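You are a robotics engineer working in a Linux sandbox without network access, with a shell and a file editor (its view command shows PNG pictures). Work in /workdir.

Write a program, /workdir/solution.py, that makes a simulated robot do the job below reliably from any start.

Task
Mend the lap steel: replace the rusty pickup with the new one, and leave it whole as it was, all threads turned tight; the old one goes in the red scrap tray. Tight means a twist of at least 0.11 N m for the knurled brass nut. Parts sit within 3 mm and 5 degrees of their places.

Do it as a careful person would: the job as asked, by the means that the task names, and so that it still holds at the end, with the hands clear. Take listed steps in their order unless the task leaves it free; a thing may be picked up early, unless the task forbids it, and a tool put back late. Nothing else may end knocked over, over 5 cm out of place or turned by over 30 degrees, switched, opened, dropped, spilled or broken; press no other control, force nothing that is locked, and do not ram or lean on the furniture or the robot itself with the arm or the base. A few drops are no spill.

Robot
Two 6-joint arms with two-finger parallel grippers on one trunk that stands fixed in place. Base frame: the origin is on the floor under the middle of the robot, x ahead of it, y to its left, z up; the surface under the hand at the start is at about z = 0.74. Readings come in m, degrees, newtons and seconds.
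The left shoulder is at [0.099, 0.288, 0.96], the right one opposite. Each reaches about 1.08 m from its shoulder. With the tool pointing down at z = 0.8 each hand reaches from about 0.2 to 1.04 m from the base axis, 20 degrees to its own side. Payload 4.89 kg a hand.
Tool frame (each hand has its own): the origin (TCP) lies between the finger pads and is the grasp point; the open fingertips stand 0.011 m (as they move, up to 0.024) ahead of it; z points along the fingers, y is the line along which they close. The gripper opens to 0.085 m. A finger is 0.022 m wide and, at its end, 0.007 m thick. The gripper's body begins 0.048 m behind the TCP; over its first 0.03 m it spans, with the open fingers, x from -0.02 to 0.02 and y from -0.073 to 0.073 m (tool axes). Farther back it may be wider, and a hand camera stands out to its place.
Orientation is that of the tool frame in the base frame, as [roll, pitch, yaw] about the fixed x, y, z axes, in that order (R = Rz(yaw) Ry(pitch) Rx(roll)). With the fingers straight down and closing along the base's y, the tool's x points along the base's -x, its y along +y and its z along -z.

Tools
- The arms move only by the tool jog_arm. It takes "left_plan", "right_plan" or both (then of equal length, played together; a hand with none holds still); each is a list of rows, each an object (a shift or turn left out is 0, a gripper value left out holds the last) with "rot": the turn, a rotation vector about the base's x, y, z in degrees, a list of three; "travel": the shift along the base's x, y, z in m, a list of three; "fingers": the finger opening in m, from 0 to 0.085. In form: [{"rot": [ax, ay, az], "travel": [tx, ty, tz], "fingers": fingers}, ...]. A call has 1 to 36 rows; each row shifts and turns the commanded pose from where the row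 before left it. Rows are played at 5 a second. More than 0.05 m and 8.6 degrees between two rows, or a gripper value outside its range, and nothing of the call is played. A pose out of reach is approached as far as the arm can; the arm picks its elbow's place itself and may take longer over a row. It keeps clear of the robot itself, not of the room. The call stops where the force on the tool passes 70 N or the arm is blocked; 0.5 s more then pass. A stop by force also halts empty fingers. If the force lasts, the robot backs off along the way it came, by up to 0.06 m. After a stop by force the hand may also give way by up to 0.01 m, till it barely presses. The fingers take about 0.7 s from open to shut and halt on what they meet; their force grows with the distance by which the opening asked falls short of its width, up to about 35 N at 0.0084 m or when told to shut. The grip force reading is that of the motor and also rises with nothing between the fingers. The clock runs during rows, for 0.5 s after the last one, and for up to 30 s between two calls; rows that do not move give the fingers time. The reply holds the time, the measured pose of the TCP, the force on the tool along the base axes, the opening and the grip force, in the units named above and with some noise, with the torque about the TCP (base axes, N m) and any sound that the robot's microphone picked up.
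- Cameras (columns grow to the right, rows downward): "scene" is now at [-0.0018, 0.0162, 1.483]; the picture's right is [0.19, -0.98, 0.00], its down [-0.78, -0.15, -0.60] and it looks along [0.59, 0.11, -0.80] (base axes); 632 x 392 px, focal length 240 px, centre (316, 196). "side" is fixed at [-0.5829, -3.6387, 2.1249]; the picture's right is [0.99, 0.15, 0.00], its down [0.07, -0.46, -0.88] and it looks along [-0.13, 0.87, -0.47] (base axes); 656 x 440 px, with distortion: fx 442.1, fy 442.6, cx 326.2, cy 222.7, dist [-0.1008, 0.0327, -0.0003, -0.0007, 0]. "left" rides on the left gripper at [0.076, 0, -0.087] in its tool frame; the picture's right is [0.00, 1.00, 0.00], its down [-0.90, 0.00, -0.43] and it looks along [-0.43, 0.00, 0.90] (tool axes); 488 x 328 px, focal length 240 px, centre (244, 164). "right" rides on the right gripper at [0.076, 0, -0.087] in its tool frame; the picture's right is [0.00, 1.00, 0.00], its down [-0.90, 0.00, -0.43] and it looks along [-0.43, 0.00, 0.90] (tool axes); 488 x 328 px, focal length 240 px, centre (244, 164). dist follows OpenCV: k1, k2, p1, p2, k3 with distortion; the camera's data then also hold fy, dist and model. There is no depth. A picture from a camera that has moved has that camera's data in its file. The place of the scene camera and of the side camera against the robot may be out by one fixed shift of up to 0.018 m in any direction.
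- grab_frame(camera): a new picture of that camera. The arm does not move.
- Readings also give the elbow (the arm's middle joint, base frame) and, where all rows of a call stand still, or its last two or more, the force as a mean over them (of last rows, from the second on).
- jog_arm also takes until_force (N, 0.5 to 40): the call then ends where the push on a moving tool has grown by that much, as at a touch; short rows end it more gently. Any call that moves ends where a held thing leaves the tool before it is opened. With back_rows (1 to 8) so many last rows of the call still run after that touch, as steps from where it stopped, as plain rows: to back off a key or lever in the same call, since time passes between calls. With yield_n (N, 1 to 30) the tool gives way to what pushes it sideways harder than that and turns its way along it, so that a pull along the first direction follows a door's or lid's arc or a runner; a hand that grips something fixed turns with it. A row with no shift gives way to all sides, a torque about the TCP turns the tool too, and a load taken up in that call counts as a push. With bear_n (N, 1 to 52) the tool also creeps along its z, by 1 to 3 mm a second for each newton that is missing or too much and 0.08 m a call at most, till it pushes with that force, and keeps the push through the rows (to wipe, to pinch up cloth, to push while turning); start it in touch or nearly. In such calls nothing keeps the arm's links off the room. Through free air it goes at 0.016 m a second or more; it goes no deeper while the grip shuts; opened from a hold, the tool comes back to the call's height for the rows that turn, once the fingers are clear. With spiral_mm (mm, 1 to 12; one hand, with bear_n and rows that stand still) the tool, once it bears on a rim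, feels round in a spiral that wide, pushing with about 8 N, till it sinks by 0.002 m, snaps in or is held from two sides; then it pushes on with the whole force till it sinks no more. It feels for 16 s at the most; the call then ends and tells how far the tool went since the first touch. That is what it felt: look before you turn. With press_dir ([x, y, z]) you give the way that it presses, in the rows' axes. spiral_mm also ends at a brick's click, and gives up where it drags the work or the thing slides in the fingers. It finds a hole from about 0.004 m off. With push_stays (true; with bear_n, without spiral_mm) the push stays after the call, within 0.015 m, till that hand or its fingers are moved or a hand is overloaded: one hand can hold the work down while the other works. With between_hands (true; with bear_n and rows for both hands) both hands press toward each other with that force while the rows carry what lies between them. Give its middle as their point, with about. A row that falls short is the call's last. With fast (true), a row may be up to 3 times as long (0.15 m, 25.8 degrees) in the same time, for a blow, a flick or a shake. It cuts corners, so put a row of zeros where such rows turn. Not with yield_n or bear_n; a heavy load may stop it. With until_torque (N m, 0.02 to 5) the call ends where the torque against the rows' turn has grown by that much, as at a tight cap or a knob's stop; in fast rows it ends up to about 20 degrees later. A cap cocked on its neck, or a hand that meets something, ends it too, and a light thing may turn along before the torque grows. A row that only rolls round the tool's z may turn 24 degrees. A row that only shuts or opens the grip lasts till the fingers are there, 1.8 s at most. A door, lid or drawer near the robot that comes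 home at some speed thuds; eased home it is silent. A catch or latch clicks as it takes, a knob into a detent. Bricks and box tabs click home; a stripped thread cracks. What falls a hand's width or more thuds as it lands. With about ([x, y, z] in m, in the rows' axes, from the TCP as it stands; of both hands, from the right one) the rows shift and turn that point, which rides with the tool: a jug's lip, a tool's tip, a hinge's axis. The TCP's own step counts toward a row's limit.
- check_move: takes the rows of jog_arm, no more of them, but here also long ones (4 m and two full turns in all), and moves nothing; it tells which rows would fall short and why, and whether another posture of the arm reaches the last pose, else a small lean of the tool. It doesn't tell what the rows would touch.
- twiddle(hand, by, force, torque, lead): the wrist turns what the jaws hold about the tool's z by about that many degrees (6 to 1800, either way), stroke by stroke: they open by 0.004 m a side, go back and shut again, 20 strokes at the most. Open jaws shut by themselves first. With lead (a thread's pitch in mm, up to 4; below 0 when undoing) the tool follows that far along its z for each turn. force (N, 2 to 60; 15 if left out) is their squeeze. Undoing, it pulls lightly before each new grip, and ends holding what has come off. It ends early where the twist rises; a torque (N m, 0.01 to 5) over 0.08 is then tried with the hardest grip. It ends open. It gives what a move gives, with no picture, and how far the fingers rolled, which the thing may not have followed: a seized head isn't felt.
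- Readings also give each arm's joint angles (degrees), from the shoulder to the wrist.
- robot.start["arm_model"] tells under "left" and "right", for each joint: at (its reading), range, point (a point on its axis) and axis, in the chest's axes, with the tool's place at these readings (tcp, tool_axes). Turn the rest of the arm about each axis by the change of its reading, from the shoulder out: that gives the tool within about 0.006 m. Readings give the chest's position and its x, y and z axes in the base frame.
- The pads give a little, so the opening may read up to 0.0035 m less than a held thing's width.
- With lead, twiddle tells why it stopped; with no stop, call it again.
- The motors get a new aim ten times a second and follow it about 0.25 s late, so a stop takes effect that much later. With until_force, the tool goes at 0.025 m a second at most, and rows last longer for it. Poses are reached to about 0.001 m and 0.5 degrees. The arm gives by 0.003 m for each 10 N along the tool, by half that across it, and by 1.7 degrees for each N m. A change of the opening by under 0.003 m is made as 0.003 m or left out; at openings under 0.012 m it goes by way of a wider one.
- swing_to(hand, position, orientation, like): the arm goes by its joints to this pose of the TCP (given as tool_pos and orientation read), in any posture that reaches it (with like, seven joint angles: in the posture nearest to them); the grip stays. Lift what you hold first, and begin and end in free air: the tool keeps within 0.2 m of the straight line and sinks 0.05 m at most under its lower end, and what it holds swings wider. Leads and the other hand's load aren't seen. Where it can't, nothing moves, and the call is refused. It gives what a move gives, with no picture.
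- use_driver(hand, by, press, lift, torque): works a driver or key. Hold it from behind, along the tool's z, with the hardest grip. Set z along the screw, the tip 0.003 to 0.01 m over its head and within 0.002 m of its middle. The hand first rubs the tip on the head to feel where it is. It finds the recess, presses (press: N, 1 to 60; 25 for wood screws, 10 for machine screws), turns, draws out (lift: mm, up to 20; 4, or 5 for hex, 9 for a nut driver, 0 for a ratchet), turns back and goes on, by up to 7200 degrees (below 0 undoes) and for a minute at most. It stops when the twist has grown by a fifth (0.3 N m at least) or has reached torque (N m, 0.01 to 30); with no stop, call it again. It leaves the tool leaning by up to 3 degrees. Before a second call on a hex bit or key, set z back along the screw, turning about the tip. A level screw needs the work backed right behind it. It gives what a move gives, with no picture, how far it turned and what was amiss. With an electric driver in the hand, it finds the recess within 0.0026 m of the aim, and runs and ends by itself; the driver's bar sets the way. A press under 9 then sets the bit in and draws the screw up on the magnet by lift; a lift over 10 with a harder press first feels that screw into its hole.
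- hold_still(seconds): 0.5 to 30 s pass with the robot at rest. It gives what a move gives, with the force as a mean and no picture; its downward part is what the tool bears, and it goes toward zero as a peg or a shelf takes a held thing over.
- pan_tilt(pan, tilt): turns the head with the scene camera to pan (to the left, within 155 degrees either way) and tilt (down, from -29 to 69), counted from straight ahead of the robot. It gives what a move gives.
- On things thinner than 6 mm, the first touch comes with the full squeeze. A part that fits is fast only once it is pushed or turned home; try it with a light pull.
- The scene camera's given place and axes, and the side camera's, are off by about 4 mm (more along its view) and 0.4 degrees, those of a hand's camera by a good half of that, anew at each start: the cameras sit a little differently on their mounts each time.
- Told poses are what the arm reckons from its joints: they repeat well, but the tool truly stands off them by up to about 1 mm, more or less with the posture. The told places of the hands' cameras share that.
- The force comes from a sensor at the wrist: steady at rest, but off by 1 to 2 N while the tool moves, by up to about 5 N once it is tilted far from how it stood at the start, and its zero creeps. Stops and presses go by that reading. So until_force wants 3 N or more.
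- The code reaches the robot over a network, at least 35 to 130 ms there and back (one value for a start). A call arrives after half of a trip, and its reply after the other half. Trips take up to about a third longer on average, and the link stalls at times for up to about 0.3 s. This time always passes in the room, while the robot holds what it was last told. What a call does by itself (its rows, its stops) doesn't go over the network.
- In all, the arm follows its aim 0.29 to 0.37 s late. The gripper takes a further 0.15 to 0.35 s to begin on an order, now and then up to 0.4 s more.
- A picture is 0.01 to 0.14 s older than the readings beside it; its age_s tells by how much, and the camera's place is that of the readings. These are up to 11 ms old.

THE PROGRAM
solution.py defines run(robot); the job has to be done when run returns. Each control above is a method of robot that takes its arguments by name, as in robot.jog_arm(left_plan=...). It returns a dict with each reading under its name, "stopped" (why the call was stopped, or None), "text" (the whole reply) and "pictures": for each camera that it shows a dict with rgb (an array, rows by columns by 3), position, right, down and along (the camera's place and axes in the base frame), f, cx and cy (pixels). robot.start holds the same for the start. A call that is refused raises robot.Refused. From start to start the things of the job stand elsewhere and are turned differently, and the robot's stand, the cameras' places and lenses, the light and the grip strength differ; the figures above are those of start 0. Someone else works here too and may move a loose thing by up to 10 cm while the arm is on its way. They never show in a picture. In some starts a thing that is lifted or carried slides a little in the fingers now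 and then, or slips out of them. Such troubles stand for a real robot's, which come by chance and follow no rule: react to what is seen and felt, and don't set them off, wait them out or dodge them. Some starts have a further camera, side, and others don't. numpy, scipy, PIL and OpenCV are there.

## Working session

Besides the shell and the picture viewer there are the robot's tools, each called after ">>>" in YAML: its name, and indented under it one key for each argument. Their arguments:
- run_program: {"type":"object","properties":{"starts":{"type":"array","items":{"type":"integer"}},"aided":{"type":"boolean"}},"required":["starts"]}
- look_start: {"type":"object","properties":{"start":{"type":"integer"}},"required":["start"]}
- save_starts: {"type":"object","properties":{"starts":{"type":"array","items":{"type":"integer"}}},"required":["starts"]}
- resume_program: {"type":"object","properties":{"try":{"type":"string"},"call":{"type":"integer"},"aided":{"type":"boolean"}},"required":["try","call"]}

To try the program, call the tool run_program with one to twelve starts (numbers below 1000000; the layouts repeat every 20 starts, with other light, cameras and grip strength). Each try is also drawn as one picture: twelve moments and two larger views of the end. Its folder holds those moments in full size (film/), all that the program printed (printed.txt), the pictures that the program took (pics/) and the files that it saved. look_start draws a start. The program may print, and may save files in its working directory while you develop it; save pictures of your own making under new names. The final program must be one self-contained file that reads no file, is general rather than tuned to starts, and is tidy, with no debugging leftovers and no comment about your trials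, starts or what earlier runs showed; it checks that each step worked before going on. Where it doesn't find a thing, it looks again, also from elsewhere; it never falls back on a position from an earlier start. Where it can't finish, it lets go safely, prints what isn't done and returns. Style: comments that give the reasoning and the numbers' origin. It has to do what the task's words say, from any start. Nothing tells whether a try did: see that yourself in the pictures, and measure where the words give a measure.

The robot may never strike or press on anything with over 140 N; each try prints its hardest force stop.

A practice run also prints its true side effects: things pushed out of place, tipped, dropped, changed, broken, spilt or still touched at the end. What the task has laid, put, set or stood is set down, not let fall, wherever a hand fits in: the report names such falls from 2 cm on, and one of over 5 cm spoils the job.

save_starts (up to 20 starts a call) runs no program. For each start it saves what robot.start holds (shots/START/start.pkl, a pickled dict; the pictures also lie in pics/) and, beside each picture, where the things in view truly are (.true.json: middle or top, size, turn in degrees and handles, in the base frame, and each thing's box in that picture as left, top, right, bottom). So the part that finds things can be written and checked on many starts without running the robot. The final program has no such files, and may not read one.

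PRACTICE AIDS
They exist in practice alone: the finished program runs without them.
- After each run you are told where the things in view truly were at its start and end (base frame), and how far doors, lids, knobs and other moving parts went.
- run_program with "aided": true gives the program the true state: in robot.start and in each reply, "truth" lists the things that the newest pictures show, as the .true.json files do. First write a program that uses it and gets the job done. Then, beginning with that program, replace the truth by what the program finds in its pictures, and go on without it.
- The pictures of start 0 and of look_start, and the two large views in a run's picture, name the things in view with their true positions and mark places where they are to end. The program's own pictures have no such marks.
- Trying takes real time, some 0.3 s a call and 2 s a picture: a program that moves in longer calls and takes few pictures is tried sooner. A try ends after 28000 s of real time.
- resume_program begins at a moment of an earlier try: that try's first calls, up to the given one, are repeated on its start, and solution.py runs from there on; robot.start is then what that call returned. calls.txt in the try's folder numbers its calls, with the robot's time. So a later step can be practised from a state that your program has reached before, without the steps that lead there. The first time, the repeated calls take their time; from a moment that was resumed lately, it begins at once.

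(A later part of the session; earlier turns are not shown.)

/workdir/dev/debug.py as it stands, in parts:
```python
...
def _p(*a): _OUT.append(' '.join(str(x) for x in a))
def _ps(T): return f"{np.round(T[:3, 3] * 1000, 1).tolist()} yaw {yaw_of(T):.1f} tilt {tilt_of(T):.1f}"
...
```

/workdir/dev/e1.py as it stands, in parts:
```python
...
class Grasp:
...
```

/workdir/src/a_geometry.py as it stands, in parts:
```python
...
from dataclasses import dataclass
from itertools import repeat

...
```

```bash
cd /workdir && sed -n 1,330p src/f_job.py
```

```text
# ---------------------------------------------------------------------------
# The job
# ---------------------------------------------------------------------------

TABLE = 0.74        # as told; the guitar's measured pose takes over once it is known
# Heights of the TCP over the table:
OVERHEAD = 0.32     # fingertips clear of the upright leaflet (0.27)
SURVEY = 0.22       # the hand camera takes in about 0.25 x 0.5 m of the table
CARRY = 0.12        # a held pickup passes 12 mm over the nut, the guitar's highest point
STUD_TOP = 0.006    # the nut stands this far over its seat before it takes the thread
PITCH = 1.0         # mm a turn
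TIGHT = 0.11        # N m, from the task
TWIST_AIM = 0.26    # finger-tight with a margin; the pads slip at 0.01 N m for each newton of grip
TRIES = 8


class GiveUp(Exception):
    """A step can't be done."""


class Setback(Exception):
    """A step went wrong in a way that a fresh look and another try can mend."""


class Job:
    def __init__(self, robot):
        self.robot = robot
        self.arm = Arm(robot, "left")
        self.helper = Arm(robot, "right")
        self.table = TABLE
        self.mount = None       # the hand camera in the tool's frame, once calibrated
        self.places = {}        # each thing's pose when it was last seen
        self.mounted = {OLD, REST, NUT}     # the parts that sit on the guitar
        self.astray = set()     # parts that may no longer lie upright
        self.held = None
        self.grip = None        # the held part's pose in the tool's frame

    # ----- where things are

    @property
    def bench(self):
        """A frame under the pocket, square to the guitar, with x away from the robot."""
        guitar = self.places[GUITAR]
        return frame(place_of(guitar), yaw=wrapped(yaw_of(guitar), 180))

    def seat_of(self, part):
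        return frame(apply(self.places[GUITAR], part.seat), yaw=yaw_of(self.bench))

    def in_tray(self, pose):
        if TRAY not in self.places:
            return False
        inside = (TRAY.length / 2 - 0.01, TRAY.width / 2 - 0.01, TRAY.height / 2)
        return bool(np.all(abs(apply(inv(self.places[TRAY]), place_of(pose))) < inside))

    def relief(self, but):
        return Relief(self.table, {thing: pose for thing, pose in self.places.items() if thing is not but})

    # ----- getting about

    def rise(self, height):
        missing = self.table + height - self.arm.pose[2, 3]
        if missing > 2 * MM:
            self.arm.move(raised(self.arm.pose, missing))
            self.check_held()

    def go_over(self, place, height, yaw=0.0):
        """Up, across and down again, never slantwise; an empty hand opens on the way."""
        self.rise(max(height, CARRY))
        goal = hand_down((*place[:2], self.table + height), yaw)
        drop = self.arm.pose[2, 3] - goal[2, 3]
        if drop < 5 * MM:
            drop = 0
        stopped = self.arm.move(raised(goal, drop), **({"step": 0.02} if self.held else {"fingers": WIDE}))
        if drop and not stopped:
            stopped = self.arm.move(goal, step=0.02)
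        self.check_held()
        if stopped or norm(place_of(self.arm.pose) - place_of(goal)) > 0.01:
            raise Setback(f"the hand didn't get there ({stopped})")

    def stand_helper_aside(self):
        """The right hand is seldom needed. It waits high up on its own side, out of the way and the view."""
        self.helper.move(hand_down((*place_of(self.helper.pose)[:2], self.table + 0.36)))
        self.helper.move(hand_down((0.42, -0.48, self.table + 0.36)))

    def ease_to(self, goal, fingers=None):
        """Move among the things slowly, stopping at any touch."""
        stopped = self.arm.move(goal, fingers, step=0.004, until_force=6)
        self.check_held()
        if stopped:
            raise Setback("the hand met something on its way")

    # ----- looking

    def look(self):
        picture = self.robot.grab_frame(camera="left")["pictures"]["left"]
        return View(picture, self.arm.pose, self.arm.opening, self.mount)

    def overview(self):
        return View(self.robot.grab_frame(camera="scene")["pictures"]["scene"])

    def overviews(self):
        """Pictures of the head camera: as it stands, then turned to other sides."""
        yield self.overview()
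        for pan in (0, 30, -30):
            self.robot.pan_tilt(pan=pan, tilt=50)
            yield self.overview()

    def follow(self, thing, view):
        """Whether the thing shows within 2 cm of its last place; that place is brought up to date."""
        last = self.places.get(thing)
        if last is None:
            return False
        yaws = yaw_of(last) + np.arange(-12, 13, 2) if thing.period else None
        guesses = [last, *likely_poses(view, thing, place_of(last), 0.02, 1.5 * MM, yaws)]
        return self.note(thing, best_fit(view, thing, guesses, LYING))

    def spot(self, thing, view):
        """Whether the guitar or the tray shows anywhere under the hand; its place is brought up to date."""
        under = np.array([*apply(view.tool, (0.02, 0, 0))[:2], self.table])
        if thing is TRAY:   # its colour and outline place it well enough, even behind a held pickup
            poses = likely_poses(view, TRAY, under, 0.18, least=0.8)
            return self.note(TRAY, poses[0] if poses else None)
        return (self.follow(thing, view)
                or self.note(thing, best_fit(view, thing, likely_poses(view, thing, under, 0.18), LYING)))

    def note(self, thing, pose):
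        if pose is not None:
            self.places[thing] = pose
            if thing is GUITAR:
                self.places.update({part: self.seat_of(part) for part in self.mounted})
        return pose is not None

    def lookouts(self, thing):
        """Where to look: at its last place, where the head camera sees its like, then all over the bench."""
        if thing in self.places:
            yield place_of(self.places[thing])
        for pose in likely_poses(self.overview(), thing, place_of(self.bench), 0.4, 3 * MM, least=1.25)[:1]:
            yield place_of(pose)
        for x, y in ((-0.16, 0), (0, 0), (0, 0.16), (-0.16, 0.16), (-0.16, -0.16), (0, -0.16),
                     (-0.28, 0), (-0.16, 0.3), (0, 0.3), (-0.16, -0.3)):
            yield apply(self.bench, (x, y, 0))

    def find_tray(self):
        for place in self.lookouts(TRAY):
            self.go_over(place, SURVEY, yaw_of(self.bench))
            if self.spot(TRAY, self.look()):
                return self.places[TRAY]
        raise GiveUp("the scrap tray is nowhere to be seen")

    def find(self, part):
        """The part's pose. One look does if it lies as it was left; else it is sought, any way up."""
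        if part in self.places and part not in self.astray:
            last = self.places[part]
            self.go_over(place_of(last), CARRY + 0.02, yaw_of(self.grasp_of(part).tool))
            if self.follow(part, self.look()):
                return self.places[part]
        for place in self.lookouts(part):
            pose, share = self.look_round(part, place)
            if share > 0.35 and norm((place_of(pose) - place)[:2]) > 0.05:      # at the edge of the pictures
                pose, share = self.look_round(part, place_of(pose))
            if share > 0.7:     # a part in view has 0.8 or more
                self.places[part] = self.relief(but=part).levelled(part, pose)
                return self.places[part]
        raise GiveUp(f"the {part.name} is nowhere to be seen")

    def look_round(self, part, place):
        """Seek a part in three pictures; as the hand turns, its camera sees the place from three sides."""
        views = []
        for yaw in (-80, 0, 80):
            self.go_over(place, SURVEY - 0.03, yaw_of(self.bench) + yaw)
            views.append(self.look())
        top = self.places[part][:3, 2] if part in self.places else UP
        return search(views, part, self.relief(but=part), top)

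    def take_stock(self):
        """Find the guitar and calibrate the hand camera on it; see that all else is there."""
        self.stand_helper_aside()
        for view in self.overviews():
            # The search takes in all that the hand can reach; a true guitar scores about 0.9.
            rough = likely_poses(view, GUITAR, np.array([0.6, 0.1, TABLE]), 0.5, 6 * MM, least=0.7)
            if rough and self.measure_guitar(rough[0]):
                break
        else:
            raise GiveUp("the lap steel is nowhere to be seen")
        self.find_tray()
        self.find(NEW)

    def measure_guitar(self, rough):
        self.rise(OVERHEAD)
        self.go_over(place_of(rough) - [0.02, 0, 0], SURVEY, wrapped(yaw_of(rough), 180))
        views = [self.look()]
        guesses = likely_poses(views[0], GUITAR, place_of(rough), 0.12, yaws=yaw_of(rough) + np.arange(-20, 21, 2))
        if not self.note(GUITAR, best_fit(views[0], GUITAR, guesses, LEVEL)):
            return False
        # Seen from opposite sides, a shift of the camera on the hand shows twice as large.
        for y, yaw in ((0.02, 80), (-0.02, -80), (0, 0)):
            self.go_over(apply(self.bench, (0, y, 0)), CARRY, yaw_of(self.bench) + yaw)
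            views.append(self.look())
        mount, guitar, share = calibrate(views, self.places[GUITAR])
        if share >= 0.8:
            self.mount, self.table = mount, guitar[2, 3]
            self.note(GUITAR, guitar)
        return share >= 0.8

    def watch_guitar(self):
        """Measure the guitar afresh from over its pocket: it lies loose, and work on it can shift it."""
        for height in (CARRY, SURVEY, CARRY):
            self.go_over(place_of(self.bench), height, yaw_of(self.bench))
            view = self.look()
            if self.spot(GUITAR, view) and height == CARRY:
                return view
        raise GiveUp("the lap steel is out of sight")

    def is_seated(self, part):
        """Whether the part shows at its seat, within 2.5 mm and 4 degrees (the task allows 3 and 5)."""
        view = self.watch_guitar()
        seat = self.seat_of(part)
        if part is NUT:     # from over the pocket the camera looks straight down on it and can't tell its height
            self.go_over(place_of(seat), CARRY, yaw_of(seat))
            view = self.look()
        pose = best_fit(view, part, [raised(seat, lift) for lift in (0, 0.004, 0.008)], LEVEL)
        seated = (self.note(part, pose) and norm(place_of(pose) - place_of(seat)) < 0.0025
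                  and norm(turn_between(seat, pose)) < 4)
        (self.mounted if seated else self.astray).add(part)
        return seated

    def is_scrapped(self, part):
        self.find_tray()
        return self.in_tray(self.find(part))

    # ----- holding

    def check_held(self):
        # The pads give by up to 3.5 mm; any narrower than that over its thinnest side and the part is gone.
        if self.held and self.arm.opening < self.held.height - 0.004:
            part, self.held = self.held, None
            self.places[part] = self.arm.pose @ self.grip       # the search begins under the hand
            self.astray.add(part)
            self.arm.wait(1)
            raise Setback(f"the {part.name} slipped out of the fingers")

    def watch_held(self, view):
        """Measure how the part sits in the fingers now. Returns whether it could be made out."""
        guesses = [raised(view.tool @ self.grip, -slide) for slide in (0, 0.003, 0.006, -0.003)]
        pose = best_fit(view.unmasked(), self.held, guesses, GRIPPED)
        if pose is not None:
            self.grip = inv(view.tool) @ pose
        return pose is not None

    def grasp_of(self, part):
        return best_grasp(part, self.places[part], self.relief(but=part))

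    def pick(self, part):
        """Take the part upright and across its middle."""
        grasp = self.get_ready(part)
        # Look again from just over it: it may have been moved while the hand was on its way.
        yaw = yaw_of(grasp.tool)
        self.go_over(place_of(grasp.tool), CARRY, yaw)
        self.ease_to(hand_down(place_of(self.places[part]) + [0, 0, part.hold + 0.025], yaw), grasp.opening)
        if not self.follow(part, self.look()):
            raise Setback(f"the {part.name} is no longer where it was")
        if part.period:     # a long part's yaw is known but for a half turn: keep the hand's side
            yaw += wrapped(yaw_of(self.places[part]) - yaw, 180)
        self.arm.move_exactly(hand_down(place_of(self.places[part]) + [0, 0, part.hold + 0.025], yaw))
        self.ease_to(raised(self.arm.pose, -0.025))
        if part is NUT and norm((place_of(self.arm.pose) - place_of(self.seat_of(NUT)))[:2]) < 0.003:
            self.unscrew()
        self.take_hold(part, grasp.opening)
        self.grip = inv(hand_down((0, 0, part.hold)))
        if abs(self.arm.opening - part.width + MM) > 0.0025:
            self.astray.add(part)
            raise Setback(f"the {part.name} sits askew in the fingers")

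    def take_hold(self, part, opening):
        self.arm.grip(0)
        if self.arm.opening < part.height - 0.004:
            self.arm.grip(opening)
            raise Setback(f"the fingers missed the {part.name}")
        self.held, self.grip = part, inv(self.arm.pose) @ self.places[part]
        self.mounted.discard(part)
        # Slowly at first, so that a part that binds doesn't take the guitar up with it.
        self.ease_to(raised(self.arm.pose, 0.016))

    def release(self, pose):
        part, self.held = self.held, None
        self.places[part] = pose
        self.arm.grip(part.width + 0.012)
        self.arm.move(raised(self.arm.pose, 0.025), step=0.01)

    def lower_to(self, goal, hover):
        """Bring the held part to hover over a pose and let it down till it bears.

        Returns how far over that pose it then stands.
        """
        self.ease_to(raised(goal, hover) @ inv(self.grip))
        self.watch_held(self.look())
        self.arm.move_exactly(raised(goal, hover) @ inv(self.grip))
        self.check_held()
        touched = self.arm.touch_down(hover + 0.006)
        self.check_held()
        if not touched:
            raise Setback(f"nothing bears the {self.held.name} there")
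        return self.height_over(goal)

    def height_over(self, goal):
        """How far the held part's higher end stands over a pose."""
        self.watch_held(self.look())
        ends = [(s * self.held.length / 2, 0, 0) for s in (-1, 1)]
        return apply(inv(goal) @ self.arm.pose @ self.grip, ends)[:, 2].max()

    # ----- putting down

    def free_spot(self, part):
        """A bare piece of table in front of the guitar, with room for the fingers all round."""
        view, relief = self.overview(), self.relief(but=part)
        x, y = np.meshgrid(np.linspace(-1, 1, 31) * (part.length / 2 + 0.02), np.linspace(-0.05, 0.05, 21))
        patch = np.c_[x.ravel(), y.ravel(), np.zeros(x.size)]

        def merit(spot):
            pixels = view.pixels(apply(inv(view.camera) @ spot, patch))
            bare = np.mean(view.has_colour(view.sample(pixels[None])[0], WOOD) & view.shows(pixels))
            return min(bare, 0.9) + 5 * min(relief.room_round(place_of(spot)), 0.085)

        # The first of those that are good enough wins. The one straight in front is kept for the rest,
        # which is less apt to roll over in a fall when it is carried along its length.
        row = (0, -0.1, 0.1, -0.2, -0.3) if part is REST else (-0.1, 0.1, -0.2, 0, -0.3)
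        spot = max((self.bench @ frame((-0.18, y, 0)) for y in row), key=merit)
        if merit(spot) < 1:
            raise Setback("no bare table in sight")
        return spot
```

```bash
cd /workdir && sed -n 331,700p src/f_job.py; cat dev/debug.py; ls dev runs | head -150
```

```text
    def park(self, part):
        self.rise(CARRY)
        spot = self.free_spot(part)
        self.go_over(place_of(spot), CARRY, yaw_of(spot))
        self.watch_held(self.look())
        if self.lower_to(spot, 0.012) > 0.006:
            raise Setback("something lies in the way on the table")
        self.release(spot)

    def scrap(self, part):
        self.go_over(place_of(self.places[TRAY]), CARRY, yaw_of(self.bench))
        view = self.look()
        self.watch_held(view)
        tray = self.places[TRAY] if self.spot(TRAY, view) else self.find_tray()
        floor = frame((*tray[:2, 3], self.table + TRAY_FLOOR), yaw=wrapped(yaw_of(tray), 90))
        self.go_over(place_of(floor), CARRY, yaw_of(floor))
        if self.lower_to(floor, TRAY.height + 0.005) > 0.006:
            raise Setback("the pickup came down on the tray's rim")
        self.release(floor)
        if not self.is_scrapped(part):
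            raise Setback("the pickup isn't in the tray")

    def seat(self, part):
        """Put the pickup into its pocket, or the rest onto its two posts."""
        self.watch_held(self.watch_guitar())
        seat = self.seat_of(part)
        # A part that misses stands at least 5 mm high, on the pocket's rim or on a post. Only then is it
        # felt in: the spiral would drag the whole guitar along by a part that is home already.
        if self.lower_to(seat, 0.017) > 0.004:
            self.arm.jog([{}] * 5, bear_n=5, spiral_mm=3)
            self.check_held()
            if self.height_over(seat) > 0.004:
                raise Setback(f"the {part.name} didn't go home")
        self.release(seat)
        if not self.is_seated(part):
            raise Setback(f"the {part.name} doesn't sit in its place")

    # ----- parts that have tumbled or lie hemmed in

    def get_ready(self, part):
        """See that the part lies upright, with room for the fingers beside its middle. Returns that grasp."""
        for _ in range(TRIES):
            if self.held:
                self.lay_out(part)
            pose, grasp = self.find(part), self.grasp_of(part)
            if tilt_of(pose) < 6 and grasp.plain and grasp.depth > 0.005:
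                self.astray.discard(part)
                return grasp
            self.astray.add(part)
            if tilt_of(pose) > 160 and self.has_room(part, place_of(pose)):
                self.turn_over(part)
            elif grasp.depth > 0.002:
                self.reach_for(grasp.tool, grasp.opening)
                self.take_hold(part, grasp.opening)
            else:
                raise GiveUp(f"the fingers can't get at the {part.name}")
        raise GiveUp(f"the {part.name} won't lie upright")

    def has_room(self, part, place):
        """Whether the hand can lean over there: in front of the guitar, and 0.43 m from the wall on the left."""
        x, y, _ = apply(inv(self.bench), place)
        return x < 0 and y < 0.12 and self.relief(but=part).room_round(place) > 0.06

    def reach_for(self, tool, opening):
        self.go_over(place_of(tool), CARRY, yaw_of(tool))
        self.ease_to(raised(tool, 0.035), opening)
        self.arm.move_exactly(raised(tool, 0.035))
        self.ease_to(raised(self.arm.pose, -0.035))

    def lay_out(self, part):
        """Put a part that is held anyhow on the bare table, tipped toward lying flat."""
        place = place_of(self.arm.pose)
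        if not self.has_room(part, place):
            self.rise(CARRY + 0.02)     # it may hang lower than a part that is held level
            place = place_of(self.free_spot(part))
            self.go_over(place, CARRY + 0.02, yaw_of(self.arm.pose))
        in_hand = hand_down((0, 0, 0)) @ self.grip
        yaw = yaw_of(self.bench) - wrapped(heading_of(in_hand), 180)
        # From its side, a part falls flat once it is tipped by 32 degrees. Past 42 the gripper's
        # knuckles would come down to the table, and past a lean of -25 the camera.
        face = in_hand[:3, 2] * (1 if tilt_of(in_hand) < 115 else -1)
        roll, lean, _ = Rotation.align_vectors(UP, face)[0].as_rotvec(degrees=True)
        self.let_down(part, place, hand_down((0, 0, 0), yaw, np.clip(lean, -25, 42), np.clip(roll, -42, 42)))

    def let_down(self, part, place, hand):
        """Turn the hand like this, set the part on the table and draw the fingers out along their length."""
        points = apply(hand @ self.grip @ part.middle, part.shell[:, POINT])
        tool = frame((*(place - points.mean(0))[:2], self.table - points[:, 2].min())) @ hand
        self.rise(0.075)
        self.arm.move(raised(tool, 0.045), step=0.01, until_force=8)
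        self.check_held()
        self.arm.set_down(0.06)
        self.held, self.places[part] = None, tool @ self.grip
        self.arm.move(hand_down((*place[:2], self.table + CARRY), yaw_of(hand)))

    def turn_over(self, part):
        """Take a part that lies on its back with the hand leaning one way, and lean it the other way.

        That leaves a pickup or the nut on its side. The rest is too long for that: stood on end,
        it goes to the other hand, which does the second quarter of the turn.
        """
        middle = self.places[part] @ part.middle
        across_ends = part.length < WIDE
        span = part.length if across_ends else part.width
        yaw = wrapped(heading_of(middle) + 90 * across_ends, 180) if part.period else yaw_of(self.bench)
        # At a lean of 20 degrees a fingertip's lower corner is 4 mm under its middle.
        tips = frame((*middle[:2, 3], self.table + 0.006), yaw=yaw) @ frame((0 if across_ends else -0.018, 0, 0))
        opening = min(span + 0.014, WIDE)
        self.reach_for(tips_at(place_of(tips), yaw, -20, span), opening)
        self.take_hold(part, opening)
        if across_ends:
            self.let_down(part, place_of(middle), hand_down((0, 0, 0), yaw_of(self.bench) + 90, 55))
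        else:
            self.hand_over(part, place_of(middle))

    def hand_over(self, part, place):
        # The hands meet midway between the shoulders, just high enough for the wrists to clear the
        # table. They lean 70 degrees each, and their 22 mm pads lie 36 mm apart along the rest.
        meeting = np.array([place[0], -0.03, self.table + 0.14])
        giving = tips_at(meeting + [0, -0.003, 0.036], 90, 70, part.width) @ frame((0, 0, -0.006))
        taking = tips_at(meeting, -90, 70, part.width)
        self.go_over(meeting, 0.18, 90)
        self.arm.move_exactly(giving)
        self.check_held()
        try:
            self.helper.move(hand_down(meeting + [0, -0.2, 0.05], -90), fingers=part.width + 0.02)
            self.helper.move_exactly(taking @ frame((0, 0, -0.04)))
            self.helper.move(taking, step=0.004, until_force=6)
            self.helper.grip(0)
            if abs(self.helper.opening - part.width) > 0.004:
                self.helper.let_go()
                raise Setback(f"the right hand missed the {part.name}")
            self.held, self.places[part] = None, frame(place)
            self.arm.let_go()
            self.arm.move(self.arm.pose @ frame((0, 0, -0.1)))
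            self.go_over(apply(self.bench, (0, 0.25, 0)), SURVEY, yaw_of(self.bench))
            self.helper.move(tips_at((*meeting[:2], self.table + CARRY), -90, -20, part.width), step=0.02)
            for height in (CARRY, 0.025):
                self.helper.move(tips_at((place[0] + 0.018, place[1], self.table + height), 0, -20, part.width), step=0.02)
            self.helper.set_down(0.03)
        finally:
            self.stand_helper_aside()

    # ----- the nut

    def unscrew(self):
        """Six turns of thread; a call does about two and a half, and ends holding the nut once it is off."""
        for _ in range(6):
            self.arm.twiddle(by=-1800, force=25, torque=0.4, lead=-PITCH)
            if self.arm.opening < NUT.width + 0.002:
                return
        raise Setback("the nut didn't come off")

    def screw_on(self, part):
        self.watch_held(self.watch_guitar())
        seat = self.seat_of(part)
        self.go_over(place_of(seat), CARRY, yaw_of(seat))
        self.lower_to(seat, STUD_TOP + 0.009)
        # Half a turn under a light push starts the thread; it has taken if it withstands a pull.
        self.arm.jog([{"rot": [0, 0, -20]}] * 9, bear_n=3)
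        self.check_held()
        sunk = seat[2, 3] + STUD_TOP - (self.arm.pose @ self.grip)[2, 3]
        holds = self.arm.move(raised(self.arm.pose, 0.005), step=0.5 * MM, until_force=5)
        self.check_held()
        if not holds and sunk > 0.0025:     # its two faces look alike, but only one takes the thread
            self.grip = self.grip @ frame((0, 0, part.height), roll=180)
            self.astray.add(part)
            raise Setback("the nut slides down over the stud, so it is upside down")
        if not holds:
            raise Setback("the nut didn't take the thread")
        self.held, self.places[part] = None, raised(seat, STUD_TOP)
        self.regrip_nut(STUD_TOP, 0)
        if not any(self.arm.twiddle(by=1800, force=15, torque=0.08, lead=PITCH) for _ in range(5)):
            raise Setback("the nut turns without getting firm")
        if not self.is_seated(part):
            raise Setback("the nut is firm before it is down")

    def regrip_nut(self, height, yaw):
        """Stand the open fingers round the nut, on the stud's axis."""
        self.arm.grip(NUT.width + 0.014)
        grasp = hand_down(place_of(self.seat_of(NUT)) + [0, 0, height + NUT.hold], yaw_of(self.bench) + yaw)
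        self.arm.move(raised(self.arm.pose, grasp[2, 3] + 0.015 - self.arm.pose[2, 3]), step=0.01)
        self.arm.move_exactly(raised(grasp, 0.015))
        self.ease_to(raised(self.arm.pose, -0.015))

    def tighten(self):
        """Turn on in small steps, reading the twist after each: it grows by 0.015 N m a degree."""
        self.go_over(place_of(self.seat_of(NUT)), CARRY, yaw_of(self.bench))
        self.regrip_nut(0, 30)
        zero = self.arm.twist
        self.arm.grip(0)
        readings, narrowest, twist = [0], self.arm.opening, 0
        for _ in range(30):
            self.arm.jog([{"rot": [0, 0, -3]}])
            readings.append(self.arm.twist - zero)
            twist = max(twist, np.mean(readings[-2:]))      # never on the strength of one reading
            narrowest = min(narrowest, self.arm.opening)
            slipping = self.arm.opening > narrowest + 0.3 * MM      # the pads ride up over the knurl
            if twist > TWIST_AIM or (slipping and twist > 1.8 * TIGHT):
                break
        self.arm.grip(NUT.width + 0.014)
        if twist < 1.3 * TIGHT:
            raise Setback(f"the nut took a twist of only {twist:.2f} N m")
        print(f"The nut took a twist of {twist:.2f} N m.")

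    # ----- the steps

    def bring(self, part, put_down):
        if part in self.mounted:
            self.watch_guitar()
        if part in self.astray or not self.held:
            self.pick(part)
        put_down(part)

    def inspect(self):
        if not self.is_scrapped(OLD):
            self.bring(OLD, self.scrap)
        for part in (REST, NUT):
            if not self.is_seated(part):
                raise Setback(f"the {part.name} doesn't show in its place")

    def steps(self):
        return [("find the lap steel, the new pickup and the tray", self.take_stock),
                ("take the nut off", lambda: self.bring(NUT, self.park)),
                ("take the hand rest off", lambda: self.bring(REST, self.park)),
                ("put the rusty pickup in the scrap tray", lambda: self.bring(OLD, self.scrap)),
                ("fit the new pickup", lambda: self.bring(NEW, self.seat)),
                ("put the hand rest back", lambda: self.bring(REST, self.seat)),
                ("run the nut down", lambda: self.bring(NUT, self.screw_on)),
                ("tighten the nut", self.tighten),
                ("check the whole", self.inspect)]

    def attempt(self, name, step):
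        for _ in range(TRIES):
            try:
                return step()
            except (Setback, self.robot.Refused) as trouble:
                print(f"Setback in '{name}': {trouble}.")
        raise GiveUp(f"{TRIES} tries came to nothing")

    def withdraw(self):
        """Set down what is still held, on bare table if there is any, and lift the hand clear."""
        with suppress(Setback, self.robot.Refused):
            if self.held:
                self.park(self.held)
        with suppress(Setback, self.robot.Refused):
            if self.held:
                self.arm.touch_down(self.arm.pose[2, 3] - self.table)
                self.release(self.arm.pose @ self.grip)
            self.arm.grip(min(self.arm.opening + 0.012, WIDE))
            self.rise(SURVEY)


def run(robot):
    job = Job(robot)
    to_do = job.steps()
    try:
        while to_do:
            job.attempt(*to_do[0])
            to_do.pop(0)
        print("The lap steel is mended, and the rusty pickup lies in the scrap tray.")
    except GiveUp as reason:
        print(f"Stopped: {reason}. Not done: {'; '.join(name for name, _ in to_do)}.")
    finally:
        job.withdraw()


# ======== development wrappers (not part of the final program) ========
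import pickle as _pk, traceback as _tb, builtins as _b
_LOG, _OUT = [], []
def _p(*a): _OUT.append(' '.join(str(x) for x in a))
def _ps(T): return f"{np.round(T[:3, 3] * 1000, 1).tolist()} yaw {yaw_of(T):.1f} tilt {tilt_of(T):.1f}"
def print(*a): _b.print(*a); _p('PRINT', *a)
class _Spy:
    def __init__(s, r): s._r = r; s.start = r.start; s.Refused = r.Refused
    def __getattr__(s, n):
        def f(**kw):
            r = getattr(s._r, n)(**kw); _N[0] += 1
            if n == 'grab_frame': _LOG.append(dict(n=_N[0], cam=kw['camera'], pic=r['pictures'][kw['camera']], truth=r.get('truth')))
            elif 'left_tool_pos' in r:
                g = lambda k: r['left_' + k]
                _p(f"#{_N[0]} {n} {({k: v for k, v in kw.items() if 'plan' not in k and k != 'hand'}) or ''} t={r['time']} p={g('tool_pos')} o={g('orientation')} F={g('ft_force')} T={g('wrist_torque')} w={g('width')} g={g('gripper_force')}", r.get('fingers rolled', ''), (r['stopped'] or '')[:90], [l for l in r['text'].split('\n') if 'sound' in l or 'heard' in l] or '')
            return r
        return f
_N = [0]
_look = Job.look
def look(s):
    v = _look(s); _LOG[-1].update(tool=v.tool, opening=v.opening, mount=s.mount, held=s.held and s.held.name, grip=s.grip, places={k.name: p.copy() for k, p in s.places.items()}); _p(f'#{_N[0]} look'); return v
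Job.look = look
_bf = best_fit
def best_fit(view, thing, guesses, spread):
    p = _bf(view, thing, guesses, spread)
    q = best_of(fit(view, thing, g, spread) for g in ([p] if p is not None else guesses))[1]
    _p('   FIT', thing.name, {LYING: 'lying', LEVEL: 'level', GRIPPED: 'gripped'}[spread], f'q={q:.2f}', None if p is None else _ps(p), '| hand ' + _ps(inv(view.tool) @ p) if p is not None and spread == GRIPPED else '')
    return p
def _wrap(name):
    f = getattr(Job, name)
    def g(s, *a):
        _p('>>', name, *[x.name if isinstance(x, Thing) else _ps(x) if isinstance(x, np.ndarray) else x for x in a if not callable(x)])
        r = f(s, *a)
        if r is not None: _p('<<', name, _ps(r) if isinstance(r, np.ndarray) else r)
        return r
    setattr(Job, name, g)
for _n in 'attempt pick lower_to height_over free_spot is_seated is_scrapped release measure_guitar'.split(): _wrap(_n)
_run = run
def run(robot):
    try: _run(_Spy(robot))
    except Exception: print(_tb.format_exc())
    finally:
        open('out.txt', 'w').write('\n'.join(_OUT) + '\n'); _pk.dump(_LOG, open('log.pkl', 'wb'))
dev:
R.pkl
aided.py
ba.pkl
ba.py
ba2.pkl
ba2.py
ba3.py
ba4.py
base.py
cal.pkl
chk1.py
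data.py
debug.py
drops.pkl
e1.py
exp_drop.py
exp_flip.py
exp_rest.py
lib.py
mont.py
o2.py
ortho0.py
rep.py
slides.py
src_v1
sub.py
t1.py
t2.py
t3.py
t4.py
t5.py
t6.py
t_search.py
v.py
v22.py
vis0.py

runs:
002_start0
003_start0
004_start0
005_start0
006_start0
007_start0
008_start2
009_start2
010_start0
011_start0
012_start0
013_start0
014_start1
014_start2
014_start3
014_start4
014_start5
014_start6
015_start10
015_start11
015_start12
015_start13
015_start14
015_start15
015_start16
015_start17
015_start18
015_start7
015_start8
015_start9
016_start20
016_start21
017_start21
018_start22
018_start23
018_start24
018_start25
018_start26
018_start27
018_start28
018_start29
018_start30
018_start31
019_start23
020_start23
021_start0
021_start11
021_start12
021_start13
021_start14
021_start2
021_start3
021_start6
021_start7
021_start8
```

```bash
cd /workdir && sed -i 's/from itertools import repeat/from itertools import product, repeat/' src/a_geometry.py && python - <<'E'
s=open('dev/debug.py').read()
s=s.replace("'attempt pick lower_to height_over free_spot is_seated is_scrapped release measure_guitar'","'attempt pick lower_to height_over free_spot is_seated is_scrapped release measure_guitar find look_round lay_out let_down turn_over hand_over take_hold grasp_of find_tray'")
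s=s.replace("""def _wrap(name):
    f = getattr(Job, name)
    def g(s, *a):
        _p('>>', name, *[x.name if isinstance(x, Thing) else _ps(x) if isinstance(x, np.ndarray) else x for x in a if not callable(x)])
        r = f(s, *a)
        if r is not None: _p('<<', name, _ps(r) if isinstance(r, np.ndarray) else r)
        return r""","""def _fmt(x):
    if isinstance(x, Thing): return x.name
    if isinstance(x, Grasp): return f'Grasp({_ps(x.tool)} open {x.opening*1000:.1f} depth {x.depth*1000:.1f} plain {x.plain})'
    if isinstance(x, tuple): return ' '.join(str(_fmt(y)) for y in x)
    if isinstance(x, np.ndarray): return _ps(x) if x.shape == (4, 4) else np.round(x, 4).tolist()
    return x
def _wrap(name):
    f = getattr(Job, name)
    def g(s, *a):
        _p('>>', name, *[_fmt(x) for x in a if not callable(x)])
        r = f(s, *a)
        if r is not None: _p('<<', name, _fmt(r))
        return r""")
open('dev/debug.py','w').write(s)
E
./build.sh dbg; cat dev/exp_drop.py dev/exp_flip.py dev/exp_rest.py dev/lib.py dev/t_search.py dev/sub.py dev/rep.py
```

```text
1447 solution.py

_NAME = {NUT: 'knurled brass nut', REST: 'hand rest', OLD: 'rusty pickup', NEW: 'new pickup'}
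def _tr(part):
    t = [t for t in _LOG[-1]['truth'] if t['name'] == _NAME[part]]
    return t[0] if t else None
def _truth(job, part):
    job.look(); t = _tr(part)
    if t: return t
    job.overview(); t = _tr(part); _LOG.pop()
    if t: return t
    job.go_over(apply(job.bench, (-0.1, 0.3, 0)), SURVEY, 0)
    job.overview(); t = _tr(part); _LOG.pop()
    return t
def _pick(job, part, t):
    c = np.array(t['centre']); yaw = wrapped(t['yaw'] + 90, 180) if part.period else 0
    job.go_over(c, CARRY, yaw)
    z = max(c[2] + part.hold - part.height / 2, t['foot_top_z'][0] + 0.027)
    job.ease_to(hand_down((*c[:2], z + 0.025), yaw), fingers=part.width + 0.016)
    job.look(); _LOG[-1].update(tag='near', drop=_D[0], part=part.name, t=t)
    job.arm.move(raised(job.arm.pose, -0.025), step=0.004, until_force=5)
    job.arm.grip(0)
    if job.arm.opening < 0.008: raise Setback('missed')
    job.ease_to(raised(job.arm.pose, 0.016)); 
    job.arm.move(raised(job.arm.pose, job.table + CARRY - job.arm.pose[2, 3]))
_D = [0]
def _run(robot):
    rng = np.random.default_rng(int(abs(robot.start['left_tool_pos'][0]) * 1e4) + int(robot.start['pictures']['scene']['rgb'].sum() % 1000))
    job = Job(robot); job.take_stock(); a = job.arm
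    for part in (NUT, REST, OLD, NEW):
        try:
            if part is not NEW: job.watch_guitar(); job.places[part] = job.seat_of(part)
            other = {NUT: job.bench @ frame((-0.18, 0, 0)), REST: job.bench @ frame((-0.18, -0.1, 0)), OLD: job.places[TRAY], NEW: job.places[NEW]}[part]
            other = hand_down((*other[:2, 3], job.table + CARRY), wrapped(yaw_of(other), 180 if part is not OLD else 90))
            home = hand_down((*job.seat_of(part)[:2, 3], job.table + CARRY))
            job.attempt('pick', lambda: job.pick(part)); job.held = None
            job.rise(CARRY)
            for k in range(6):
                back = part is NEW or (part is not OLD and k % 2)
                s, g = (other, hand_down((*job.bench[:2, 3], job.table + CARRY))) if back else (home, other)
                a.move(s); u = rng.uniform(-0.2, 1.2); jog = a.jog
                def inj(rows, **o):
                    rows = rows + [{}]
                    if u < 0: rows = [{}] * 3
                    rows = [dict(r) for r in rows]; rows[int(np.clip(u, 0, 0.999) * len(rows))]['fingers'] = a.opening + 0.008
                    return jog(rows, **o)
                a.jog = inj; a.move(g); a.jog = jog; a.wait(1); _D[0] += 1
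                job.go_over(place_of(a.pose), SURVEY, 0)
                t = _truth(job, part); _LOG[-1].update(tag='stop', drop=_D[0], part=part.name, t=t)
                if not t: _p('DROP', part.name, 'unseen'); raise Setback('unseen')
                _p('DROP', _D[0], part.name, f'u={u:.2f}', 'back' if back else 'out', np.round(apply(inv(job.bench), t['centre']) * 1000).tolist(), t['yaw'], t['tilt'])
                for tag, h, y in (('survey', SURVEY, 0), ('mid', CARRY + .02, 0), ('side', CARRY + .02, 80)):
                    job.go_over(t['centre'], h, y); job.look(); _LOG[-1].update(tag=tag, drop=_D[0], part=part.name, t=t)
                _pick(job, part, t)
            a.move(other if part is not NEW else home)
            a.touch_down(0.11) if part is not NEW else 0
        except (Setback, GiveUp) as e: _p('SKIP', part.name, e)
        a.grip(min(a.opening + 0.014, WIDE)); job.rise(CARRY)

def _truth(job, name):
    job.look()
    return [t for t in _LOG[-1]['truth'] if t['name'] == name][0]
def _shots(job, name, c, yaw):
    for h, y in ((SURVEY, 0), (CARRY, 0), (CARRY, 90), (0.075, 0)):
        job.go_over(c, h, yaw + y)
        t = _truth(job, name)
    _b.print(name, t['centre'], t['yaw'], t['tilt'], t['size'], _LOG[-1]['n'])
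    return t
def _flip(job, c, yaw, span, e, h2):
    a = job.arm
    def at(c, lean): return hand_down(c, yaw, lean) @ frame((0, 0, e - fingertip_reach(span)))
    job.go_over(c, CARRY, yaw)
    a.move(raised(at(c, -20), 0.035), fingers=min(span + 0.014, WIDE), step=0.02)
    job.ease_to(at(c, -20))
    a.grip(0); _b.print('grip', a.opening)
    job.ease_to(raised(a.pose, 0.03))
    a.move(raised(at(c, 55), 0.03), step=0.01)
    _b.print(a.touch_down(0.04), a.pose[2, 3], a.reading('joint angles'))
    job.look(); job.overview()
    a.grip(min(span + 0.014, WIDE))
    a.move(raised(a.pose, 0.05), step=0.01)
    a.move(hand_down((*c[:2], job.table + CARRY), yaw))
def _run(robot):
    job = Job(robot); job.take_stock()
    job.places[NUT] = job.bench @ frame((-0.18, 0, 0)); job.places[REST] = job.bench @ frame((-0.18, -0.1, 0))
    job.bring(NEW, job.park)
    t = _shots(job, 'new pickup', place_of(job.places[NEW]), 0)
    for k in range(4):
        _flip(job, np.array(t['centre']), 90 + wrapped(t['yaw'] - 90, 180) * (k % 2 == 0), 0.07, 0.003, 0)
        t = _shots(job, 'new pickup', t['centre'], 0)
    t = _shots(job, 'knurled brass nut', place_of(job.places[NUT]), 0)
    for k in range(2):
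        _flip(job, np.array(t['centre']), 90, 0.02, -0.001, 0)
        t = _shots(job, 'knurled brass nut', t['centre'], 0)

def _run(robot):
    job = Job(robot); job.take_stock()
    job.places[NUT] = job.bench @ frame((-0.18, 0, 0)); job.places[REST] = job.bench @ frame((-0.18, -0.1, 0))
    for s in job.steps()[4:8]: job.attempt(*s)
    job.withdraw(); job.look(); _b.print([t for t in _LOG[-1]['truth'] if 'nut' in t['name']])
import glob
SC = []; FLOOR = [3.5]
for _f in sorted(glob.glob('/workdir/src/[a-d]_*.py')): exec(compile(open(_f).read(), _f, 'exec'))
from data import *
np.set_printoptions(precision=2, suppress=True, linewidth=220)
def tool_of(e): return frame(e['pos'], *e['ori'])
def view_of(e, mount=None, mask=True): return View(e['pic'], tool_of(e), e['width'] if mask else None, mount)
def tr(e, name):
    t = [t for t in e['truth'] if t['name'] == name]
    return t[0] if t else None
def draw(v, items, sc=2, crop=None):
    im = cv2.resize((255 * (np.clip(v.image, 0, 255) / 255) ** .8).astype('u1'), None, fx=sc, fy=sc, interpolation=cv2.INTER_CUBIC)
    for T, E in items:
        sp, ac, w, iv = v.find_edges(T, E, 2); U = v.pixels(apply(T, E[:, :3]))
        for u, s, a, b in zip(U, sp, w, iv):
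            if abs(u).max() < 2000: cv2.circle(im, tuple(np.round(((u + .5) * sc - .5) * 8).astype(int).tolist()), 8, (0, 0, 255) if not b else (0, 255, 0) if a > 0 and norm(u - s) < 1 else (255, 0, 0), -1, cv2.LINE_AA, 3)
    if crop:
        c = np.clip((U.mean(0) * sc).astype(int), crop, np.array(im.shape[1::-1]) - crop); im = im[c[1] - crop[1]:c[1] + crop[1], c[0] - crop[0]:c[0] + crop[0]]
    return im
def nlog(d): return {e['n']: e for e in pickle.load(open(f'/workdir/runs/{d}/log.pkl', 'rb'))}
def nview(e): return View(e['pic'], e['tool'], e['opening'], e['mount'])
def crop_at(v, p, half=60, sc=3):
    u = v.pixels(apply(inv(v.camera), np.array(p))); 
    im = cv2.getRectSubPix(v.image, (2 * half, 2 * half), tuple(map(float, u)))
    return cv2.resize((255 * (np.clip(im, 0, 255) / 255) ** .8).astype('u1'), None, fx=sc, fy=sc, interpolation=cv2.INTER_CUBIC)
import sys,time; sys.path.insert(0,'/workdir/dev')
from lib import *
from multiprocessing import Pool
cv2.setNumThreads(0)
D=pickle.load(open('/workdir/dev/drops.pkl','rb'))
G={}
for e in D:
    if e['t']: G.setdefault(f"{e['run']}.{e['drop']}",{})[e['tag']]=e
TH={t.name:t for t in (GUITAR,TRAY,NUT,REST,OLD,NEW)}
def case(k):
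    g=G[k]; e=g['survey']; part=TH[e['part']]
    places={TH[n]:p for n,p in e['places'].items() if n in ('lap steel','scrap tray')}
    for x in g.values():
      for t in x['truth']:
        p=TH.get(t['name'].replace('knurled ',''))
        if p and p.seat is not None and p is not part: places[p]=frame(np.array(t['centre'])-[0,0,p.height/2],yaw=t['yaw']+90)
    return [nview(g[t]) for t in ('survey','mid','side')],part,Relief(places[GUITAR][2,3],places),e['t']
def tl(p): return np.degrees(np.arccos(np.clip(p[2,2],-1,1)))
def one(k):
    views,part,relief,t=case(k); t0=time.time()
    _,m,a,q=search(views,part,relief,UP*(part is NUT))
    col=lambda a: np.mean([Evidence(v,part).is_coloured(apply(a,0.7*part.shell[:,POINT])).mean() for v in views])
    rat=lambda a: np.mean([Evidence(v,part).rate(a[None,:3,:3],a[None,:3,3],0)[0] for v in views])
    c=relief.cells(apply(a,part.shell[:,POINT]*1.2)); cv2.fillConvexPoly(relief.heights,cv2.convexHull(c[:,::-1].copy()),1.5)
    f=search(views,part,relief,UP*0)
    return k,part.name,a,q,col(a),rat(a),t,(f and (f[3],col(f[2]),rat(f[2]),*(place_of(f[2])-t['centre'])))
if __name__=='__main__':
    keys=sys.argv[1:] or [k for k in G if 'side' in G[k]]
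    R=Pool(2).map(one,keys,1); pickle.dump(R,open('/workdir/dev/R.pkl','wb'))
    for x in R:
        k,n,a,qa,col,r,t,f=x; err=(place_of(a)-t['centre'])*1000; dtl=tl(a)-t['tilt']
        if n=='brass nut': dtl=min(abs(dtl),abs(180-tl(a)-t['tilt']))
        if not(norm(err)<2.5 and abs(dtl)<8 and qa>0.75): print(k,n,err.round(1),f'tilt {tl(a):.0f}/{t["tilt"]} q {qa:.2f} col {col:.2f} r {r:.2f}')
    for n in TH:
        X=[x for x in R if x[1]==n]
        if X:
            print(n,'true min q,col,rat',np.sort([x[3:6] for x in X],0)[:3].T.ravel())
            for x in sorted([x for x in X if x[7]],key=lambda x:-x[7][0])[:5]: print('   false',x[0],np.array(x[7]))
def sub(p, *pairs):
    p='/workdir/src/'+p; s=open(p).read()
    for a,b in pairs:
        if isinstance(a,tuple):
            i=s.index(a[0]); j=s.index(a[1],i); s=s[:i]+b+s[j:]
        else:
            assert s.count(a)==1,(a,s.count(a)); s=s.replace(a,b)
    open(p,'w').write(s)
import sys, glob, re, numpy as np
for d in sorted(sum([glob.glob(f'/workdir/runs/{a}_start*') for a in sys.argv[1:]], []), key=lambda d: int(d.split('start')[-1])):
    T = open(d + '/out.txt').read().split('\n'); out = []; step = ''
    for i, l in enumerate(T):
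        if l.startswith('>> attempt'): step = l[11:]
        if l.startswith('>> lower_to') and step in ('fit the new pickup', 'put the hand rest back', 'run the nut down'):
            g = np.array(eval(re.search(r'\[.*?\]', l)[0])); gy = float(re.search(r'yaw (\S+)', l)[1])
            j = next((j for j in range(i, len(T)) if T[j].startswith(('<< lower_to', 'PRINT'))), None)
            if T[j].startswith('PRINT'): continue
            f = T[j - 2]; m = re.search(r'q=(\S+) (\[.*?\]) yaw (\S+) tilt (\S+)', f)
            out.append(step.split()[-2 if 'fit' not in step else -1] + (f' {np.round(np.array(eval(m[2])) - g, 1).tolist()} {float(m[3]) - gy:.1f}' if m else ' None'))
    print(d.split('/')[-1], ' | '.join(out), 'spirals', sum('spiral_mm' in l for l in T), 'nofit', sum('FIT' in l and 'None' in l for l in T), 'minq', min(float(re.search(r'q=(\S+)', l)[1]) for l in T if 'FIT' in l and 'None' not in l), 'g', max(float(re.search(r' g=(\S+)', l)[1]) for l in T if ' g=' in l))
```

>>> run_program:
  starts: [22,23,30]

```text
start 22: the program ran to its end; ended at 267 s after 60 calls; force stops 0; side effects: none; picture: runs/022_start22/film.png
truly, at the start (base frame, m): new pickup middle [0.463, 0.233, 0.751], turned -166.0 degrees; hand rest middle [0.625, 0.05, 0.796], turned -90.0 degrees; knurled brass nut middle [0.567, 0.05, 0.806], turned -90.0 degrees; rusty pickup middle [0.625, 0.05, 0.777], turned -90.0 degrees; scrap top [0.705, 0.275, 0.744], turned -90.0 degrees; lap steel guitar middle [0.625, -0.161, 0.774], turned -90.0 degrees; leaflet middle [0.886, -0.051, 0.873], turned -84.0 degrees; red scrap tray middle [0.705, 0.275, 0.754], turned -90.0 degrees
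truly, at the end (base frame, m): new pickup middle [0.463, 0.233, 0.751], turned -166.0 degrees; hand rest middle [0.625, 0.05, 0.796], turned -90.0 degrees; knurled brass nut middle [0.444, -0.051, 0.745], turned -91.0 degrees; rusty pickup middle [0.625, 0.05, 0.777], turned -90.0 degrees; scrap top [0.705, 0.275, 0.744], turned -90.0 degrees; lap steel guitar middle [0.625, -0.161, 0.774], turned -90.0 degrees; leaflet middle [0.886, -0.051, 0.873], turned -84.0 degrees; red scrap tray middle [0.705, 0.275, 0.754], turned -90.0 degrees; yellow plug middle [0.511, -0.701, 0.746], turned -90.0 degrees; yellow lead middle [0.38, -0.728, 0.743]
Traceback (most recent call last):
  File "solution.py", line 1444, in run
    try: _run(_Spy(robot))
         ~~~~^^^^^^^^^^^^^
  File "solution.py", line 1390, in run
    job.attempt(*to_do[0])
    ~~~~~~~~~~~^^^^^^^^^^^
  File "solution.py", line 1437, in g
    r = f(s, *a)
  File "solution.py", line 1367, in attempt
    return step()
  File "solution.py", line 1356, in <lambda>
    ("take the hand rest off", lambda: self.bring(REST, self.park)),
                                       ~~~~~~~~~~^^^^^^^^^^^^^^^^^
  File "solution.py", line 1343, in bring
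    self.pick(part)
    ~~~~~~~~~^^^^^^
  File "solution.py", line 1437, in g
    r = f(s, *a)
  File "solution.py", line 1055, in pick
    grasp = self.get_ready(part)
  File "solution.py", line 1176, in get_ready
    pose, grasp = self.find(part), self.grasp_of(part)
                  ~~~~~~~~~^^^^^^
  File "solution.py", line 1437, in g
    r = f(s, *a)
  File "solution.py", line 954, in find
    self.go_over(place_of(last), CARRY + 0.02, yaw_of(self.grasp_of(part).tool))
                                                      ~~~~~~~~~~~~~^^^^^^
  File "solution.py", line 1437, in g
    r = f(s, *a)
  File "solution.py", line 1051, in grasp_of
    return best_grasp(part, self.places[part], self.relief(but=part))
  File "solution.py", line 697, in best_grasp
    (_, left, bottom), (_, right, top) = between.min(0), between.max(0)
                                         ~~~~~~~~~~~^^^
ValueError: zero-size array to reduction operation minimum which has no identity

start 23: the program ran to its end; ended at 277 s after 62 calls; force stops 0; side effects: none; picture: runs/022_start23/film.png
truly, at the start (base frame, m): new pickup middle [0.524, 0.294, 0.751], turned -155.0 degrees; hand rest middle [0.675, 0.05, 0.796], turned -90.0 degrees; knurled brass nut middle [0.617, 0.05, 0.806], turned -90.0 degrees; rusty pickup middle [0.675, 0.05, 0.777], turned -90.0 degrees; scrap top [0.755, 0.275, 0.744], turned -90.0 degrees; lap steel guitar middle [0.675, -0.161, 0.774], turned -90.0 degrees; leaflet middle [0.936, -0.064, 0.873], turned -83.0 degrees; red scrap tray middle [0.755, 0.275, 0.754], turned -90.0 degrees
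truly, at the end (base frame, m): new pickup middle [0.524, 0.294, 0.751], turned -155.0 degrees; hand rest middle [0.675, 0.05, 0.796], turned -90.0 degrees; knurled brass nut middle [0.495, -0.051, 0.745], turned -91.0 degrees; rusty pickup middle [0.675, 0.05, 0.777], turned -90.0 degrees; scrap top [0.755, 0.275, 0.744], turned -90.0 degrees; lap steel guitar middle [0.675, -0.161, 0.774], turned -90.0 degrees; leaflet middle [0.936, -0.064, 0.873], turned -83.0 degrees; red scrap tray middle [0.755, 0.275, 0.754], turned -90.0 degrees; yellow lead middle [0.43, -0.728, 0.743]; yellow plug middle [0.561, -0.701, 0.746], turned -90.0 degrees
Traceback (most recent call last):
  File "solution.py", line 1444, in run
    try: _run(_Spy(robot))
         ~~~~^^^^^^^^^^^^^
  File "solution.py", line 1390, in run
    job.attempt(*to_do[0])
    ~~~~~~~~~~~^^^^^^^^^^^
  File "solution.py", line 1437, in g
    r = f(s, *a)
  File "solution.py", line 1367, in attempt
    return step()
  File "solution.py", line 1356, in <lambda>
    ("take the hand rest off", lambda: self.bring(REST, self.park)),
                                       ~~~~~~~~~~^^^^^^^^^^^^^^^^^
  File "solution.py", line 1343, in bring
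    self.pick(part)
    ~~~~~~~~~^^^^^^
  File "solution.py", line 1437, in g
    r = f(s, *a)
  File "solution.py", line 1055, in pick
    grasp = self.get_ready(part)
  File "solution.py", line 1176, in get_ready
    pose, grasp = self.find(part), self.grasp_of(part)
                  ~~~~~~~~~^^^^^^
  File "solution.py", line 1437, in g
    r = f(s, *a)
  File "solution.py", line 954, in find
    self.go_over(place_of(last), CARRY + 0.02, yaw_of(self.grasp_of(part).tool))
                                                      ~~~~~~~~~~~~~^^^^^^
  File "solution.py", line 1437, in g
    r = f(s, *a)
  File "solution.py", line 1051, in grasp_of
    return best_grasp(part, self.places[part], self.relief(but=part))
  File "solution.py", line 697, in best_grasp
    (_, left, bottom), (_, right, top) = between.min(0), between.max(0)
                                         ~~~~~~~~~~~^^^
ValueError: zero-size array to reduction operation minimum which has no identity

start 30: the program ran to its end; ended at 355 s after 107 calls; force stops 0; side effects: none; picture: runs/022_start30/film.png
truly, at the start (base frame, m): new pickup middle [0.458, 0.172, 0.751], turned -174.0 degrees; hand rest middle [0.575, 0.05, 0.796], turned -90.0 degrees; knurled brass nut middle [0.517, 0.05, 0.806], turned -90.0 degrees; rusty pickup middle [0.575, 0.05, 0.777], turned -90.0 degrees; scrap top [0.591, 0.297, 0.744], turned 131.0 degrees; red scrap tray middle [0.591, 0.297, 0.754], turned 131.0 degrees; lap steel guitar middle [0.575, -0.161, 0.774], turned -90.0 degrees; leaflet middle [0.851, -0.062, 0.873], turned -93.0 degrees
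truly, at the end (base frame, m): new pickup middle [0.458, 0.172, 0.751], turned -174.0 degrees; hand rest middle [0.575, 0.05, 0.796], turned -90.0 degrees; knurled brass nut middle [0.394, -0.05, 0.745], turned -122.0 degrees; rusty pickup middle [0.575, 0.05, 0.777], turned -90.0 degrees; scrap top [0.591, 0.297, 0.744], turned 131.0 degrees; lap steel guitar middle [0.575, -0.161, 0.774], turned -90.0 degrees; leaflet middle [0.851, -0.062, 0.873], turned -93.0 degrees; red scrap tray middle [0.591, 0.297, 0.754], turned 131.0 degrees; yellow plug middle [0.461, -0.701, 0.746], turned -90.0 degrees; yellow lead middle [0.33, -0.728, 0.743]; yellow plug middle [0.461, -0.755, 0.746], turned -90.0 degrees
Setback in 'take the nut off': the brass nut slipped out of the fingers.
Setback in 'take the nut off': the brass nut slipped out of the fingers.
Traceback (most recent call last):
  File "solution.py", line 1444, in run
    try: _run(_Spy(robot))
         ~~~~^^^^^^^^^^^^^
  File "solution.py", line 1390, in run
    job.attempt(*to_do[0])
    ~~~~~~~~~~~^^^^^^^^^^^
  File "solution.py", line 1437, in g
    r = f(s, *a)
  File "solution.py", line 1367, in attempt
    return step()
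  File "solution.py", line 1356, in <lambda>
    ("take the hand rest off", lambda: self.bring(REST, self.park)),
                                       ~~~~~~~~~~^^^^^^^^^^^^^^^^^
  File "solution.py", line 1343, in bring
    self.pick(part)
    ~~~~~~~~~^^^^^^
  File "solution.py", line 1437, in g
    r = f(s, *a)
  File "solution.py", line 1055, in pick
    grasp = self.get_ready(part)
  File "solution.py", line 1176, in get_ready
    pose, grasp = self.find(part), self.grasp_of(part)
                  ~~~~~~~~~^^^^^^
  File "solution.py", line 1437, in g
    r = f(s, *a)
  File "solution.py", line 954, in find
    self.go_over(place_of(last), CARRY + 0.02, yaw_of(self.grasp_of(part).tool))
                                                      ~~~~~~~~~~~~~^^^^^^
  File "solution.py", line 1437, in g
    r = f(s, *a)
  File "solution.py", line 1051, in grasp_of
    return best_grasp(part, self.places[part], self.relief(but=part))
  File "solution.py", line 697, in best_grasp
    (_, left, bottom), (_, right, top) = between.min(0), between.max(0)
                                         ~~~~~~~~~~~^^^
ValueError: zero-size array to reduction operation minimum which has no identity
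```

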